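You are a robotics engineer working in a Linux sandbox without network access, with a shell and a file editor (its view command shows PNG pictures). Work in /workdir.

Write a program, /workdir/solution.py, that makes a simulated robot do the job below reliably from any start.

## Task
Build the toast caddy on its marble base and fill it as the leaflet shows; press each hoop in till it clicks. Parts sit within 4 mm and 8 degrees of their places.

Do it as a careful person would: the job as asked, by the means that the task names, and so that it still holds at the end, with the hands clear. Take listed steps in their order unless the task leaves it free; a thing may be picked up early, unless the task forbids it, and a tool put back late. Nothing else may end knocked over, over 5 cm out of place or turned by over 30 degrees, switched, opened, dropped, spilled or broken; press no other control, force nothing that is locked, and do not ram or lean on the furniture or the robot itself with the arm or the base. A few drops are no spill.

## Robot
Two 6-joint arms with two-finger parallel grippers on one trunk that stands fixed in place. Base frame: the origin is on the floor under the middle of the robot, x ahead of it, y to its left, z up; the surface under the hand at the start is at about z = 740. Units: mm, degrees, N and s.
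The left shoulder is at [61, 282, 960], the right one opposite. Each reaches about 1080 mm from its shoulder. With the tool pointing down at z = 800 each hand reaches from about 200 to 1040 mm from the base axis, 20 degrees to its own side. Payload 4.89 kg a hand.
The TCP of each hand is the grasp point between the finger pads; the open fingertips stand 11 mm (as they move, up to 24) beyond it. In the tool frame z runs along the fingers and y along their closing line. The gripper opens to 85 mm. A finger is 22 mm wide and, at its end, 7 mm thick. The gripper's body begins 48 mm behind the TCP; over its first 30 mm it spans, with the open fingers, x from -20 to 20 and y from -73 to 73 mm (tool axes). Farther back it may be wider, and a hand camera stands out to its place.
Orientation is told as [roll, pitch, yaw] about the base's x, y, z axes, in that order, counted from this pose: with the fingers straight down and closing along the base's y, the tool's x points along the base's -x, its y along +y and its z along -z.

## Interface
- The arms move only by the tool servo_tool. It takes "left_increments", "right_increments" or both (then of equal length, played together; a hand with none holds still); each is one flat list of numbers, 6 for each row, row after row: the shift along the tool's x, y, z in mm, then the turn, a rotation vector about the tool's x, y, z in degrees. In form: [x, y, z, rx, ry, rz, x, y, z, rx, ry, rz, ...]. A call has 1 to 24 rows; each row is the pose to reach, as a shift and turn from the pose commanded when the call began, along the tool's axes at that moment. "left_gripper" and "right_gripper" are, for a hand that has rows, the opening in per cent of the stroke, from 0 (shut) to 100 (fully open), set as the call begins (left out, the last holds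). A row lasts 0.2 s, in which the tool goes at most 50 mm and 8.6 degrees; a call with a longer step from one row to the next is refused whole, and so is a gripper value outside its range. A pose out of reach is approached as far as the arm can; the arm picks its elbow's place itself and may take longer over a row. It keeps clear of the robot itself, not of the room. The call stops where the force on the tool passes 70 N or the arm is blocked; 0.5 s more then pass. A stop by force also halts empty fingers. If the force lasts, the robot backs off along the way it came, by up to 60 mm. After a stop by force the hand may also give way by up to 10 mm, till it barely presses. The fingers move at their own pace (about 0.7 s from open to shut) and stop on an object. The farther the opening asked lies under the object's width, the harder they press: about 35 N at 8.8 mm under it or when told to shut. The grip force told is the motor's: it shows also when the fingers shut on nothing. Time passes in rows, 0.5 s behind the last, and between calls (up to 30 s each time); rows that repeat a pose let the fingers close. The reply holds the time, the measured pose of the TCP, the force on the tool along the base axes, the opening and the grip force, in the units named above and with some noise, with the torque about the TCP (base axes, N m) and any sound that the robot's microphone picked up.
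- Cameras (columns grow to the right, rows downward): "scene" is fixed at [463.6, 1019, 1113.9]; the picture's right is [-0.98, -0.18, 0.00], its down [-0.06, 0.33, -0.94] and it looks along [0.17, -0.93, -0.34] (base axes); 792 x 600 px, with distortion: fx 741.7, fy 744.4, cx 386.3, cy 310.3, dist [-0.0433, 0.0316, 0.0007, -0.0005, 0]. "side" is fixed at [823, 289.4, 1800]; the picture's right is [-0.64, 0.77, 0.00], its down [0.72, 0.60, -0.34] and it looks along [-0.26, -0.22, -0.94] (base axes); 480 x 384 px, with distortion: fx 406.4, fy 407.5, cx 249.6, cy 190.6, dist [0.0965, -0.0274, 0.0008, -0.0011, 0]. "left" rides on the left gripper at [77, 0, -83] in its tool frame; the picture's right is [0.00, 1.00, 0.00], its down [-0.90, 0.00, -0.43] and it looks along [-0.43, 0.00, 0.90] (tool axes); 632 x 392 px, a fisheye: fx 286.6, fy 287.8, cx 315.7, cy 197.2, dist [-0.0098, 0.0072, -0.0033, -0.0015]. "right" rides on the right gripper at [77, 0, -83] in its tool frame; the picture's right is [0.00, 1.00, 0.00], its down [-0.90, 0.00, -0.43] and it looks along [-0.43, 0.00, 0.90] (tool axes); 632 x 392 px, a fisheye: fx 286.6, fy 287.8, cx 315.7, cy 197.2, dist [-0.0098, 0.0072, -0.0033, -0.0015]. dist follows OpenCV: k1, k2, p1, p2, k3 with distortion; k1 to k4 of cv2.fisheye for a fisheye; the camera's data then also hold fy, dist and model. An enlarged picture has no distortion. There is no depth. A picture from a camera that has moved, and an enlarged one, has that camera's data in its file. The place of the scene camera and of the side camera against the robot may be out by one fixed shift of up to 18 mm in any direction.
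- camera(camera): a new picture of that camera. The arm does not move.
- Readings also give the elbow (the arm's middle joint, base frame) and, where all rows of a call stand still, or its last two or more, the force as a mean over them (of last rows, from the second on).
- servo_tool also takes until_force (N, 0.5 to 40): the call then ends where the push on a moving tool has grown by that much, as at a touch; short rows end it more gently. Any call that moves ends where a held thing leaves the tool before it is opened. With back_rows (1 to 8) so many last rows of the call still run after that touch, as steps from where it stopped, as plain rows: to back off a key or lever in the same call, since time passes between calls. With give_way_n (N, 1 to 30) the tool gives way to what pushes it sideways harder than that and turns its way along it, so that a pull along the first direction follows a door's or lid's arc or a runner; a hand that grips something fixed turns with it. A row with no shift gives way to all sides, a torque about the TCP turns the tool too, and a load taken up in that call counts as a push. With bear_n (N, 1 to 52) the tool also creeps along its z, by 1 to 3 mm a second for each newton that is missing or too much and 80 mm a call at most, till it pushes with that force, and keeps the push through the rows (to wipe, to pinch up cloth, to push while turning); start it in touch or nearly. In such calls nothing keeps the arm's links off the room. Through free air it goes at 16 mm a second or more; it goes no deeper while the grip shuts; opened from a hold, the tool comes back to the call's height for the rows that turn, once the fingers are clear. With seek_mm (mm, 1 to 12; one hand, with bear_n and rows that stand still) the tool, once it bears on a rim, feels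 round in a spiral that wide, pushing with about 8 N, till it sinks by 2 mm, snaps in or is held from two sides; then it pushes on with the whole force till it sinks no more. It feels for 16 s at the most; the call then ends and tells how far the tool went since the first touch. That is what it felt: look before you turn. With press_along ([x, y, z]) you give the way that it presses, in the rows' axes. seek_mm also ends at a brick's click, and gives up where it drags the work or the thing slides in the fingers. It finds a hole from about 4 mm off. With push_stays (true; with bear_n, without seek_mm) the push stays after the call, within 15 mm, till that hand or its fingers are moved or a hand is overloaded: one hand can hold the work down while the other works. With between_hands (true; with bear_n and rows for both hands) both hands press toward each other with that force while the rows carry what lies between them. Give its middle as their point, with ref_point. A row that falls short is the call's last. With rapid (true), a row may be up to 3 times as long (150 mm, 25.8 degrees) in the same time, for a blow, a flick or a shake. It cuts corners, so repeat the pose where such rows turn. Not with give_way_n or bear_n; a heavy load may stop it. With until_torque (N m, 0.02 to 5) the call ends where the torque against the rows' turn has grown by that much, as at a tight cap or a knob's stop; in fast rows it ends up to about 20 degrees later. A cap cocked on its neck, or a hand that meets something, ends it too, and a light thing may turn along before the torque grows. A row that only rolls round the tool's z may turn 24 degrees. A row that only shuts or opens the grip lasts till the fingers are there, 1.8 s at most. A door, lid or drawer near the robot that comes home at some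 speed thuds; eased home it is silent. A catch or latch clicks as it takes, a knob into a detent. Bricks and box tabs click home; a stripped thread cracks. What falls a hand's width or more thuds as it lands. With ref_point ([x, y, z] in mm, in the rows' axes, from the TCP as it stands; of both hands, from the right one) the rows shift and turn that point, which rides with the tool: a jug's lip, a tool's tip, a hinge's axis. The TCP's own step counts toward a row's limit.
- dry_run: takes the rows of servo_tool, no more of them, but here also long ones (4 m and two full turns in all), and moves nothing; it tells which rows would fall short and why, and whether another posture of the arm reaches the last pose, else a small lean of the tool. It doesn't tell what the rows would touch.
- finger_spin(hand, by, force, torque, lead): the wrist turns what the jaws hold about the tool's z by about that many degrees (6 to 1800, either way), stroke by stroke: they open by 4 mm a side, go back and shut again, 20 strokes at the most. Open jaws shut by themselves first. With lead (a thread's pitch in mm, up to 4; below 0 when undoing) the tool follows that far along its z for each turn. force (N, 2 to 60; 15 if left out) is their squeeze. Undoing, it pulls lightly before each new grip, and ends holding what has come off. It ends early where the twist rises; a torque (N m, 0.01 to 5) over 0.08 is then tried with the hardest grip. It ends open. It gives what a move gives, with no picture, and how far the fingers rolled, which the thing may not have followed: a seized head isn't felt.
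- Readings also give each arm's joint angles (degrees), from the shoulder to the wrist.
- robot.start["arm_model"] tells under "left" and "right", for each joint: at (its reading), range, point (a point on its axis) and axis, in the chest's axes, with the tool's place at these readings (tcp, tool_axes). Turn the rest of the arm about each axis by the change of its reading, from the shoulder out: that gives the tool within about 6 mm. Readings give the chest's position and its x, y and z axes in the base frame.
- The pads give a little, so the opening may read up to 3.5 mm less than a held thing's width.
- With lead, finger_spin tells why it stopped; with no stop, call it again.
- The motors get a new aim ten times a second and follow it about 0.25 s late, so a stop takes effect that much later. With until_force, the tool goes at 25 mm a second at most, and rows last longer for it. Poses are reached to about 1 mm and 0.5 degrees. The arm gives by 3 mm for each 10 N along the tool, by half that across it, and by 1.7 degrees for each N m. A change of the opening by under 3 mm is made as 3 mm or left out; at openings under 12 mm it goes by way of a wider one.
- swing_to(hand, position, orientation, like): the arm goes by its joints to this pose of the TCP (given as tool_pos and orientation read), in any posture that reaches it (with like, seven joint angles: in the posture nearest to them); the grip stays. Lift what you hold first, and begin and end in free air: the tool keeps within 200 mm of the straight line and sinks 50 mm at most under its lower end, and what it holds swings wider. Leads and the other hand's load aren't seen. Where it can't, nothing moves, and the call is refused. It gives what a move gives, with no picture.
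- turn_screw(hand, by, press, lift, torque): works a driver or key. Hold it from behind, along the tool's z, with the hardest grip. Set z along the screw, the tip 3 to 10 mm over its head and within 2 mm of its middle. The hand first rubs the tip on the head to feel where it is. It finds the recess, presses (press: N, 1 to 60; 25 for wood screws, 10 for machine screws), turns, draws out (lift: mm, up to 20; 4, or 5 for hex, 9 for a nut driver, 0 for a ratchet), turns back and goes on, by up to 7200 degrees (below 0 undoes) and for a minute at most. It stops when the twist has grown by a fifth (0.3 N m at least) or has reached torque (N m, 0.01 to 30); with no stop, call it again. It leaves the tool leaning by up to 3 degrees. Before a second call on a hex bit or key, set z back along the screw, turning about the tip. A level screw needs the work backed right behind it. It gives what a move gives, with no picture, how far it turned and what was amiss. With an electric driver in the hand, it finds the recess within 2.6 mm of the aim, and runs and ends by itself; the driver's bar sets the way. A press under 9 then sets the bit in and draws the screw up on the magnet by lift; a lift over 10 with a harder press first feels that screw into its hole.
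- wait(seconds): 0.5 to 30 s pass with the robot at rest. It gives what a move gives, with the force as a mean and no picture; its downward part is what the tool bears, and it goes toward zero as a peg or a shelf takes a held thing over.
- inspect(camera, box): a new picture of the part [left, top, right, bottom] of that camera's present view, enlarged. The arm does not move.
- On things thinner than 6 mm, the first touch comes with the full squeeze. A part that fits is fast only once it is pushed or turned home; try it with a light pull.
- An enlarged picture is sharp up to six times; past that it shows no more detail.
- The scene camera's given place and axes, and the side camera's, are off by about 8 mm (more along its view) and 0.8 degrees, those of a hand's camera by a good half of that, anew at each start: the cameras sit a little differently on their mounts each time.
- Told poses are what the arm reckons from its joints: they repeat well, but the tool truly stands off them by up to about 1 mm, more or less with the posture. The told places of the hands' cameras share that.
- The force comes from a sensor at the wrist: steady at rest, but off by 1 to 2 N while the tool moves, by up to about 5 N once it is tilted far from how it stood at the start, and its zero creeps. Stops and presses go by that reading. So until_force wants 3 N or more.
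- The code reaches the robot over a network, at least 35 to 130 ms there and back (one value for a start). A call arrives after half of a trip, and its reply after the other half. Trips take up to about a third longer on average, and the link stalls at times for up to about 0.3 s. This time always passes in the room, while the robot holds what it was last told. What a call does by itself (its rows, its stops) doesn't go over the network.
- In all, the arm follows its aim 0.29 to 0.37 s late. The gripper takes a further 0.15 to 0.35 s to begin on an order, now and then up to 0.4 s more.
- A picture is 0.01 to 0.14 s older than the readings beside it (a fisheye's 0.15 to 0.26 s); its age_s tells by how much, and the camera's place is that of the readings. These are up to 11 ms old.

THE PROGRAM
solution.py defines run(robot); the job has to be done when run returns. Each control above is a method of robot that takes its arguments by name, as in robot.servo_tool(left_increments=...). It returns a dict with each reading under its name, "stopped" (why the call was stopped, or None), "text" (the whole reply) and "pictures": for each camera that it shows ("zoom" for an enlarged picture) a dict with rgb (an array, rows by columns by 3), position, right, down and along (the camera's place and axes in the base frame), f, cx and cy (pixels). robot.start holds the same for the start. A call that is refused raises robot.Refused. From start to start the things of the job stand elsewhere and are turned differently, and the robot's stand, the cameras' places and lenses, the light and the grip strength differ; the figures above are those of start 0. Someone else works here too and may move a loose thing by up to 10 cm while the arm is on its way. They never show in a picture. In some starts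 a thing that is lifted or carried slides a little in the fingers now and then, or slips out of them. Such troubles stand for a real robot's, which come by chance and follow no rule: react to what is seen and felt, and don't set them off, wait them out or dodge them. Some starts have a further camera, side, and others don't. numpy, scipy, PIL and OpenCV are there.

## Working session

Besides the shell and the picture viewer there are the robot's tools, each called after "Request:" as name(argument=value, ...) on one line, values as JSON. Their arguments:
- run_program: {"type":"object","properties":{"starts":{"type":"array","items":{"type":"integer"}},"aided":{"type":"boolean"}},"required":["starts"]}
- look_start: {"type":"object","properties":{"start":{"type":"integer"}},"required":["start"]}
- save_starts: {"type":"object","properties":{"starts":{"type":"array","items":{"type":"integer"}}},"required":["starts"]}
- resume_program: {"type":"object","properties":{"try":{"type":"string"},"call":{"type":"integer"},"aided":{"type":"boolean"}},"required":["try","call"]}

Start 0 reads:
clock: 0.0
left_tool_pos: [612.0, 289.5, 1026.9]
left_orientation: [0.0, 0.0, 0.0]
left_wrist_force: [0.0, 0.0, 0.0]
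left_wrist_torque: [0.0, 0.0, 0.0]
left_width: 85.1
left_gripper_force: 0.1
left_joint angles: [-0.4, 10.1, 0.0, 96.1, 106.2, 90.0, -0.4]
left_elbow: [134.9, 413.1, 1378.1]
right_tool_pos: [627.0, -302.4, 1020.8]
right_orientation: [0.0, 0.0, 0.0]
right_wrist_force: [0.0, 0.0, 0.0]
right_wrist_torque: [0.0, 0.0, 0.0]
right_width: 85.1
right_gripper_force: 0.1
right_joint angles: [-1.7, 12.0, 0.0, 94.8, 106.7, 90.0, -1.6]
right_elbow: [148.0, -416.0, 1375.9]
chest position: [0.0, 0.0, 960.0]
chest axes: [[1.0, 0.0, 0.0], [0.0, 1.0, 0.0], [0.0, 0.0, 1.0]]
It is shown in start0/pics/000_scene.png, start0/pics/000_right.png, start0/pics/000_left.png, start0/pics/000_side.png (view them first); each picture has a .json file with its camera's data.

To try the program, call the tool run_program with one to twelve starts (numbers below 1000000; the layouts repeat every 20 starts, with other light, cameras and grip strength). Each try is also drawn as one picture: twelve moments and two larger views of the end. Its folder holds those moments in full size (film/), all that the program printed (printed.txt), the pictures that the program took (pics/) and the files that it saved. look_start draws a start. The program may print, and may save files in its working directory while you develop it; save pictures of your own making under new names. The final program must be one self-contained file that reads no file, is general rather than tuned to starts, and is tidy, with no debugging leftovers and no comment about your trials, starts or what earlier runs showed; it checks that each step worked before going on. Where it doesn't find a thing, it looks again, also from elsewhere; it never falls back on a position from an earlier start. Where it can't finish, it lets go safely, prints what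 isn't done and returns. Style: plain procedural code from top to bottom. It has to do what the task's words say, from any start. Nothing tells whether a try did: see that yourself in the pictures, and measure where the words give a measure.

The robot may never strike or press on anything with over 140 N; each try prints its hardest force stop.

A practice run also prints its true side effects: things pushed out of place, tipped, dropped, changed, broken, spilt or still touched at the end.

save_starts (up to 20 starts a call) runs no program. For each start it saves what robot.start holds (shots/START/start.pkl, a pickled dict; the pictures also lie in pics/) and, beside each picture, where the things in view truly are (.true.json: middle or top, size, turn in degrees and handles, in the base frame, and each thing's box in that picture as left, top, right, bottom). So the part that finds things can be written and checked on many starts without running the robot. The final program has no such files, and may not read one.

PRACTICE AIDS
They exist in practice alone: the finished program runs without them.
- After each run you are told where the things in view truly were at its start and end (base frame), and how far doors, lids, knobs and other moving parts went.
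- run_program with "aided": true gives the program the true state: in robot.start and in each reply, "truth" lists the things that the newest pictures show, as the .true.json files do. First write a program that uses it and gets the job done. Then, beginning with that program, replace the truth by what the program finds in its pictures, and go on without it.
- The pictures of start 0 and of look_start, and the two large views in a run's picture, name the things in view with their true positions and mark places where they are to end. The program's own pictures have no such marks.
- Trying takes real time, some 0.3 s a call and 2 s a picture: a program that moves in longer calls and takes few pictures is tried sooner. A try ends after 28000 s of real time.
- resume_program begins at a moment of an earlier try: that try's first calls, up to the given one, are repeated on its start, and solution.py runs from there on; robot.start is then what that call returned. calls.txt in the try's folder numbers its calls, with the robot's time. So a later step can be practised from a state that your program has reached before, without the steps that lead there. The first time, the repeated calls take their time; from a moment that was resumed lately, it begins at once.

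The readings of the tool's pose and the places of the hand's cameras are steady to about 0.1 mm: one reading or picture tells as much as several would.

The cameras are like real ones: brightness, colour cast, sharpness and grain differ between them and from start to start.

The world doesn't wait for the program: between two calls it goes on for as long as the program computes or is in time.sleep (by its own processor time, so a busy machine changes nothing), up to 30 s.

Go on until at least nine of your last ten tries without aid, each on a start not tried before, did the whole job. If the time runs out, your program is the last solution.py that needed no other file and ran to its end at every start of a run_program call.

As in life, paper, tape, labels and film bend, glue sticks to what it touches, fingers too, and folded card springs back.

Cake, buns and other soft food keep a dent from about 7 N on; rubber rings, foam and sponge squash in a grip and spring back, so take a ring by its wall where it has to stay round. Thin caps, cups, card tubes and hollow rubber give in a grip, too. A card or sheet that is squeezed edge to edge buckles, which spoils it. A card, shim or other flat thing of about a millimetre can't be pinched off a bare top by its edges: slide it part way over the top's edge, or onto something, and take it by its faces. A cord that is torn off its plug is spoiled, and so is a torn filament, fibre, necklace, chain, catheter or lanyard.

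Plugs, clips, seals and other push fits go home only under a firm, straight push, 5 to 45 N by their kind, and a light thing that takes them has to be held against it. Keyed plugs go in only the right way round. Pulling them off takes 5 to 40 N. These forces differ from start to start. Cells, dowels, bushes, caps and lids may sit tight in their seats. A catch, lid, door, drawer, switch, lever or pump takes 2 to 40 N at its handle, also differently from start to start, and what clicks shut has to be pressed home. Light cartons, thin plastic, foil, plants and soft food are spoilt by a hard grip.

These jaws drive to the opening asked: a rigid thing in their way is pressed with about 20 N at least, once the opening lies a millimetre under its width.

```bash
cd /workdir; ls -laR . | head -50; for f in start0/pics/*.json; do echo $f; cat $f; echo; done; nproc; free -g; python3 -c "import cv2, numpy, scipy; print(cv2.__version__, numpy.__version__, scipy.__version__)"
```

```text
.:
total 16
drwxr-xr-x  4 agent agent 4096 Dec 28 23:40 .
drwxr-xr-x 22 root  root  4096 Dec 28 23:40 ..
drwxr-xr-x  2 agent agent 4096 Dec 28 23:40 pics
drwxr-xr-x  3 agent agent 4096 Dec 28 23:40 start0

./pics:
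total 8
drwxr-xr-x 2 agent agent 4096 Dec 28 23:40 .
drwxr-xr-x 4 agent agent 4096 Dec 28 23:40 ..

./start0:
total 12
drwxr-xr-x 3 agent agent 4096 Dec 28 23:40 .
drwxr-xr-x 4 agent agent 4096 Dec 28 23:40 ..
drwxr-xr-x 2 agent agent 4096 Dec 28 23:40 pics

./start0/pics:
total 1780
drwxr-xr-x 2 agent agent   4096 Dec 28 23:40 .
drwxr-xr-x 3 agent agent   4096 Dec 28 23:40 ..
-rw-r--r-- 1 agent agent    269 Jan  1  1970 000_left.json
-rw-r--r-- 1 agent agent 386199 Jan  1  1970 000_left.png
-rw-r--r-- 1 agent agent    273 Jan  1  1970 000_right.json
-rw-r--r-- 1 agent agent 366211 Jan  1  1970 000_right.png
-rw-r--r-- 1 agent agent    276 Jan  1  1970 000_scene.json
-rw-r--r-- 1 agent agent 697873 Jan  1  1970 000_scene.png
-rw-r--r-- 1 agent agent    273 Jan  1  1970 000_side.json
-rw-r--r-- 1 agent agent 336623 Jan  1  1970 000_side.png
start0/pics/000_left.json
{"position": [535.6, 289.9, 1109.7], "right": [-0.0008, 1.0, -0.0004], "down": [0.9017, 0.0009, 0.4323], "along": [0.4323, 0.0, -0.9017], "f": 286.6, "cx": 315.7, "cy": 197.2, "fy": 287.8, "dist": [-0.0098, 0.0072, -0.0033, -0.0015], "model": "fisheye", "age_s": 0.206}
start0/pics/000_right.json
{"position": [550.5, -302.0, 1103.5], "right": [-0.0003, 1.0, -0.0003], "down": [0.9019, 0.0004, 0.4319], "along": [0.4319, -0.0002, -0.9019], "f": 286.6, "cx": 315.7, "cy": 197.2, "fy": 287.8, "dist": [-0.0098, 0.0072, -0.0033, -0.0015], "model": "fisheye", "age_s": 0.24}
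start0/pics/000_scene.json
{"position": [463.6, 1019.0, 1113.9], "right": [-0.9835, -0.1811, 0.0], "down": [-0.0611, 0.332, -0.9413], "along": [0.1705, -0.9257, -0.3376], "f": 741.7, "cx": 386.3, "cy": 310.3, "fy": 744.4, "dist": [-0.0433, 0.0316, 0.0007, -0.0005, 0], "model": "radial", "age_s": 0.084}
start0/pics/000_side.json
{"position": [823.0, 289.4, 1800.0], "right": [-0.6415, 0.7672, 0.0], "down": [0.7223, 0.604, -0.3368], "along": [-0.2584, -0.216, -0.9416], "f": 406.4, "cx": 249.6, "cy": 190.6, "fy": 407.5, "dist": [0.0965, -0.0274, 0.0008, -0.0011, 0], "model": "radial", "age_s": 0.103}
2
               total        used        free      shared  buff/cache   available
Mem:               3           0           3           0           0           3
Swap:              0           0           0
4.12.0 2.3.5 1.16.1
```

View /workdir/start0/pics/000_scene.png

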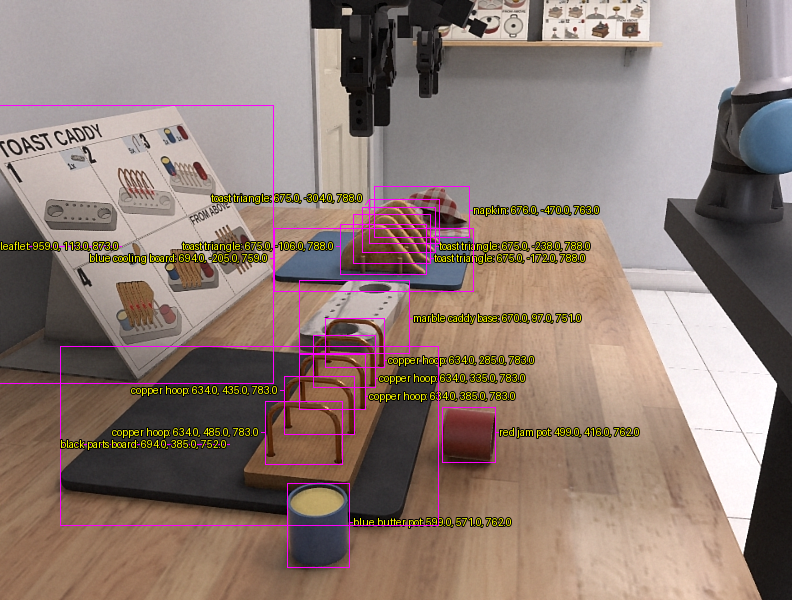

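View /workdir/start0/pics/000_right.png

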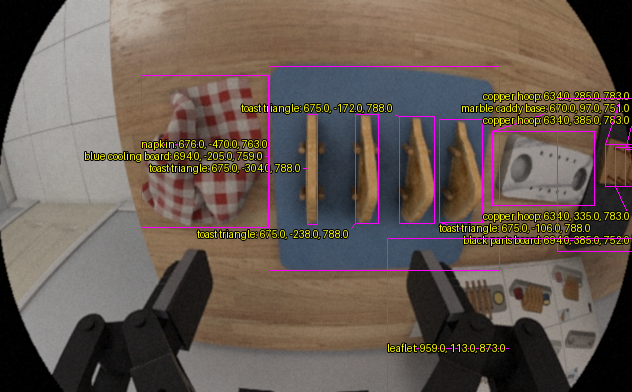

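View /workdir/start0/pics/000_left.png

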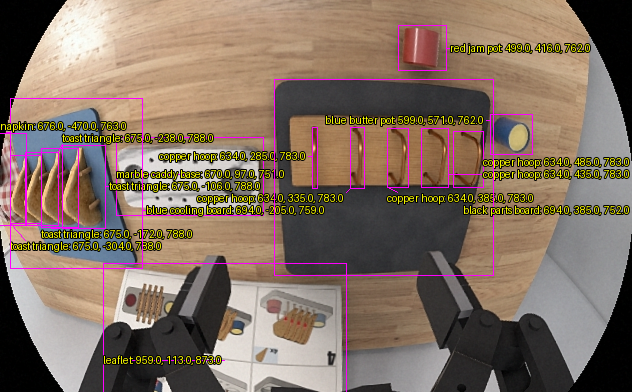

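View /workdir/start0/pics/000_side.png

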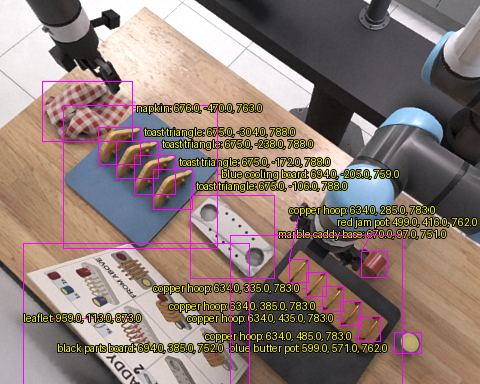

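Request:
save_starts(starts=[0,1,2,3,4,5,6,7,8,9,10,11,12,13,14,15,16,17,18,19])

```text
shots/0: start.pkl, pics/000_scene.true.json, pics/000_right.true.json, pics/000_left.true.json, pics/000_side.true.json
shots/1: start.pkl, pics/000_scene.true.json, pics/000_right.true.json, pics/000_left.true.json, pics/000_side.true.json
shots/2: start.pkl, pics/000_scene.true.json, pics/000_right.true.json, pics/000_left.true.json, pics/000_side.true.json
shots/3: start.pkl, pics/000_scene.true.json, pics/000_right.true.json, pics/000_left.true.json, pics/000_side.true.json
shots/4: start.pkl, pics/000_scene.true.json, pics/000_right.true.json, pics/000_left.true.json, pics/000_side.true.json
shots/5: start.pkl, pics/000_scene.true.json, pics/000_right.true.json, pics/000_left.true.json, pics/000_side.true.json
shots/6: start.pkl, pics/000_scene.true.json, pics/000_right.true.json, pics/000_left.true.json, pics/000_side.true.json
shots/7: start.pkl, pics/000_scene.true.json, pics/000_right.true.json, pics/000_left.true.json, pics/000_side.true.json
shots/8: start.pkl, pics/000_scene.true.json, pics/000_right.true.json, pics/000_left.true.json, pics/000_side.true.json
shots/9: start.pkl, pics/000_scene.true.json, pics/000_right.true.json, pics/000_left.true.json, pics/000_side.true.json
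shots/10: start.pkl, pics/000_scene.true.json, pics/000_right.true.json, pics/000_left.true.json, pics/000_side.true.json
shots/11: start.pkl, pics/000_scene.true.json, pics/000_right.true.json, pics/000_left.true.json, pics/000_side.true.json
shots/12: start.pkl, pics/000_scene.true.json, pics/000_right.true.json, pics/000_left.true.json, pics/000_side.true.json
shots/13: start.pkl, pics/000_scene.true.json, pics/000_right.true.json, pics/000_left.true.json, pics/000_side.true.json
shots/14: start.pkl, pics/000_scene.true.json, pics/000_right.true.json, pics/000_left.true.json, pics/000_side.true.json
shots/15: start.pkl, pics/000_scene.true.json, pics/000_right.true.json, pics/000_left.true.json, pics/000_side.true.json
shots/16: start.pkl, pics/000_scene.true.json, pics/000_right.true.json, pics/000_left.true.json, pics/000_side.true.json
shots/17: start.pkl, pics/000_scene.true.json, pics/000_right.true.json, pics/000_left.true.json, pics/000_side.true.json
shots/18: start.pkl, pics/000_scene.true.json, pics/000_right.true.json, pics/000_left.true.json, pics/000_side.true.json
shots/19: start.pkl, pics/000_scene.true.json, pics/000_right.true.json, pics/000_left.true.json, pics/000_side.true.json
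```

```bash
cd /workdir; ls -R shots/0; cat shots/0/pics/000_side.true.json; echo; python3 -c "
import pickle
d=pickle.load(open('shots/0/start.pkl','rb'))
for k,v in d.items():
    if k=='pictures':
        for c,p in v.items(): print(c,{a:(b if a!='rgb' else b.shape) for a,b in p.items()})
    else: print(k,v)
"
```

```text
shots/0:
pics
start.pkl

shots/0/pics:
000_left.json
000_left.png
000_left.true.json
000_right.json
000_right.png
000_right.true.json
000_scene.json
000_scene.png
000_scene.true.json
000_side.json
000_side.png
000_side.true.json
{"time_s": 0.0, "things": [{"name": "marble caddy base", "centre": [670.0, 97.0, 751.0], "size": [95.0, 226.0, 22.0], "yaw": -4.0, "tilt": 0, "foot_top_z": [740.0, 762.0], "box": [190, 195, 274, 278]}, {"name": "red jam pot", "centre": [499.0, 416.0, 762.0], "size": [44.0, 44.0, 44.0], "yaw": -93.0, "tilt": 90, "foot_top_z": [732.0, 791.0], "box": [361, 251, 387, 277]}, {"name": "blue butter pot", "centre": [599.0, 571.0, 762.0], "size": [44.0, 44.0, 44.0], "yaw": -144.0, "tilt": 0, "foot_top_z": [740.0, 784.0], "box": [394, 332, 421, 353]}, {"name": "toast triangle", "centre": [675.0, -106.0, 788.0], "size": [135.0, 12.0, 76.0], "yaw": 0.0, "tilt": 0, "foot_top_z": [750.0, 826.0], "box": [153, 169, 192, 209]}, {"name": "toast triangle", "centre": [675.0, -172.0, 788.0], "size": [135.0, 12.0, 76.0], "yaw": 0.0, "tilt": 0, "foot_top_z": [750.0, 826.0], "box": [134, 155, 175, 194]}, {"name": "toast triangle", "centre": [675.0, -238.0, 788.0], "size": [135.0, 12.0, 76.0], "yaw": 0.0, "tilt": 0, "foot_top_z": [750.0, 826.0], "box": [116, 141, 158, 178]}, {"name": "toast triangle", "centre": [675.0, -304.0, 788.0], "size": [135.0, 12.0, 76.0], "yaw": 0.0, "tilt": 0, "foot_top_z": [750.0, 826.0], "box": [98, 127, 140, 164]}, {"name":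 "copper hoop", "centre": [634.0, 485.0, 783.0], "size": [65.0, 5.0, 66.0], "yaw": 0.0, "tilt": 0, "foot_top_z": [750.0, 816.0], "box": [358, 316, 380, 341]}, {"name": "copper hoop", "centre": [634.0, 435.0, 783.0], "size": [65.0, 5.0, 66.0], "yaw": 0.0, "tilt": 0, "foot_top_z": [750.0, 816.0], "box": [340, 301, 361, 325]}, {"name": "copper hoop", "centre": [634.0, 385.0, 783.0], "size": [65.0, 5.0, 66.0], "yaw": 0.0, "tilt": 0, "foot_top_z": [750.0, 816.0], "box": [322, 286, 343, 311]}, {"name": "copper hoop", "centre": [634.0, 335.0, 783.0], "size": [65.0, 5.0, 66.0], "yaw": 0.0, "tilt": 0, "foot_top_z": [750.0, 817.0], "box": [306, 272, 326, 296]}, {"name": "copper hoop", "centre": [634.0, 285.0, 783.0], "size": [65.0, 5.0, 66.0], "yaw": 0.0, "tilt": 0, "foot_top_z": [750.0, 817.0], "box": [289, 259, 308, 282]}, {"name": "blue cooling board", "centre": [694.0, -205.0, 759.0], "size": [300.0, 300.0, 38.0], "yaw": -90.0, "tilt": 0, "foot_top_z": [740.0, 778.0], "box": [63, 105, 217, 248]}, {"name": "black parts board", "centre": [694.0, 385.0, 752.0], "size": [300.0, 300.0, 24.0], "yaw": -90.0, "tilt": 0, "foot_top_z": [740.0, 764.0], "box": [230, 235, 402, 392]}, {"name": "napkin", "centre": [676.0, -470.0, 763.0], "corners": [[567.0, -495.0, 746.0], [717.0, -566.0, 748.0], [762.0, -440.0, 750.0], [557.0, -383.0, 743.0]], "top_z": 819.0, "own_corners": [[683.0, -485.0, 741.0], [739.0, -551.0, 745.0], [752.0, -479.0, 771.0], [557.0, -383.0, 743.0]], "lies_open": 0.23, "box": [42, 81, 132, 141]}, {"name": "leaflet", "centre": [959.0, 113.0, 873.0], "size": [420.0, 193.0, 265.0], "yaw": -93.0, "tilt": 0, "foot_top_z": [740.0, 1005.0], "box": [23, 243, 249, 394]}]}
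stopped None
text clock: 0.0
left_tool_pos: [612.0, 289.5, 1026.9]
left_orientation: [0.0, 0.0, 0.0]
left_wrist_force: [0.0, 0.0, 0.0]
left_wrist_torque: [0.0, 0.0, 0.0]
left_width: 85.1
left_gripper_force: 0.1
left_joint angles: [-0.4, 10.1, 0.0, 96.1, 106.2, 90.0, -0.4]
left_elbow: [134.9, 413.1, 1378.1]
right_tool_pos: [627.0, -302.4, 1020.8]
right_orientation: [0.0, 0.0, 0.0]
right_wrist_force: [0.0, 0.0, 0.0]
right_wrist_torque: [0.0, 0.0, 0.0]
right_width: 85.1
right_gripper_force: 0.1
right_joint angles: [-1.7, 12.0, 0.0, 94.8, 106.7, 90.0, -1.6]
right_elbow: [148.0, -416.0, 1375.9]
chest position: [0.0, 0.0, 960.0]
chest axes: [[1.0, 0.0, 0.0], [0.0, 1.0, 0.0], [0.0, 0.0, 1.0]]
clock 0.0
left_tool_pos [612.0, 289.5, 1026.9]
left_orientation [0.0, 0.0, 0.0]
left_wrist_force [0.0, 0.0, 0.0]
left_wrist_torque [0.0, 0.0, 0.0]
left_width 85.1
left_gripper_force 0.1
left_joint angles [-0.4, 10.1, 0.0, 96.1, 106.2, 90.0, -0.4]
left_elbow [134.9, 413.1, 1378.1]
right_tool_pos [627.0, -302.4, 1020.8]
right_orientation [0.0, 0.0, 0.0]
right_wrist_force [0.0, 0.0, 0.0]
right_wrist_torque [0.0, 0.0, 0.0]
right_width 85.1
right_gripper_force 0.1
right_joint angles [-1.7, 12.0, 0.0, 94.8, 106.7, 90.0, -1.6]
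right_elbow [148.0, -416.0, 1375.9]
chest position [0.0, 0.0, 960.0]
chest axes [[1.0, 0.0, 0.0], [0.0, 1.0, 0.0], [0.0, 0.0, 1.0]]
scene {'position': array([ 463.6, 1019. , 1113.9]), 'right': array([-0.9835, -0.1811,  0.    ]), 'down': array([-0.0611,  0.332 , -0.9413]), 'along': array([ 0.1705, -0.9257, -0.3376]), 'f': 741.7, 'cx': 386.3, 'cy': 310.3, 'fy': 744.4, 'dist': array([-0.0433,  0.0316,  0.0007, -0.0005,  0.    ]), 'model': 'radial', 'age_s': 0.084, 'rgb': (600, 792, 3)}
right {'position': array([ 550.5, -302. , 1103.5]), 'right': array([-3.e-04,  1.e+00, -3.e-04]), 'down': array([9.019e-01, 4.000e-04, 4.319e-01]), 'along': array([ 4.319e-01, -2.000e-04, -9.019e-01]), 'f': 286.6, 'cx': 315.7, 'cy': 197.2, 'fy': 287.8, 'dist': array([-0.0098,  0.0072, -0.0033, -0.0015]), 'model': 'fisheye', 'age_s': 0.24, 'rgb': (392, 632, 3)}
left {'position': array([ 535.6,  289.9, 1109.7]), 'right': array([-8.e-04,  1.e+00, -4.e-04]), 'down': array([9.017e-01, 9.000e-04, 4.323e-01]), 'along': array([ 0.4323,  0.    , -0.9017]), 'f': 286.6, 'cx': 315.7, 'cy': 197.2, 'fy': 287.8, 'dist': array([-0.0098,  0.0072, -0.0033, -0.0015]), 'model': 'fisheye', 'age_s': 0.206, 'rgb': (392, 632, 3)}
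side {'position': array([ 823. ,  289.4, 1800. ]), 'right': array([-0.6415,  0.7672,  0.    ]), 'down': array([ 0.7223,  0.604 , -0.3368]), 'along': array([-0.2584, -0.216 , -0.9416]), 'f': 406.4, 'cx': 249.6, 'cy': 190.6, 'fy': 407.5, 'dist': array([ 0.0965, -0.0274,  0.0008, -0.0011,  0.    ]), 'model': 'radial', 'age_s': 0.103, 'rgb': (384, 480, 3)}
arm_model {'left': {'at': [-0.38, 10.12, 0.0, 96.1, 106.23, 89.99, -0.36], 'range': [[-170.0, 170.0], [-95.0, 112.0], [0.0, 0.0], [2.0, 164.0], [-66.0, 273.0], [-170.0, 170.0], [-175.0, 175.0]], 'point': [[60.0, 420.0, 0.0], [60.9, 282.0, 0.0], [60.9, 282.0, 0.0], [134.7, 413.5, 418.4], [511.1, 416.0, 308.9], [512.0, 289.0, 308.9], [612.0, 289.6, 208.9]], 'axis': [[0.0, 0.0, -1.0], [-0.0066, 1.0, 0.0], [0.0, 0.0, 0.0], [-0.0066, 1.0, 0.0], [0.0066, -1.0, 0.0], [1.0, 0.0066, 0.0002], [-0.0002, 0.0003, 1.0]], 'slides': [False, False, False, False, False, False, False], 'tcp': [612.0, 289.6, 66.9], 'tool_axes': [[-1.0, -0.0003, -0.0002], [-0.0003, 1.0, -0.0003], [0.0002, -0.0003, -1.0]]}, 'right': {'at': [-1.65, 11.97, 0.0, 94.77, 106.74, 90.01, -1.64], 'range': [[-170.0, 170.0], [-95.0, 112.0], [0.0, 0.0], [2.0, 164.0], [-66.0, 273.0], [-170.0, 170.0], [-175.0, 175.0]], 'point': [[60.0, -420.0, 0.0], [64.0, -282.1, 0.0], [64.0, -282.1, 0.0], [148.3, -415.5, 415.8], [523.5, -426.4, 302.9], [527.2, -299.4, 302.9], [627.2, -302.3, 202.9]], 'axis': [[0.0, 0.0, 1.0], [0.0288, 0.9996, 0.0], [0.0, 0.0, 0.0], [0.0288, 0.9996, 0.0], [-0.0288, -0.9996, 0.0], [-0.9996, 0.0288, 0.0], [0.0, -0.0001, -1.0]], 'slides': [False, False, False, False, False, False, False], 'tcp': [627.2, -302.3, 60.8], 'tool_axes': [[-1.0, 0.0001, 0.0], [0.0001, 1.0, -0.0001], [0.0, -0.0001, -1.0]]}}
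```

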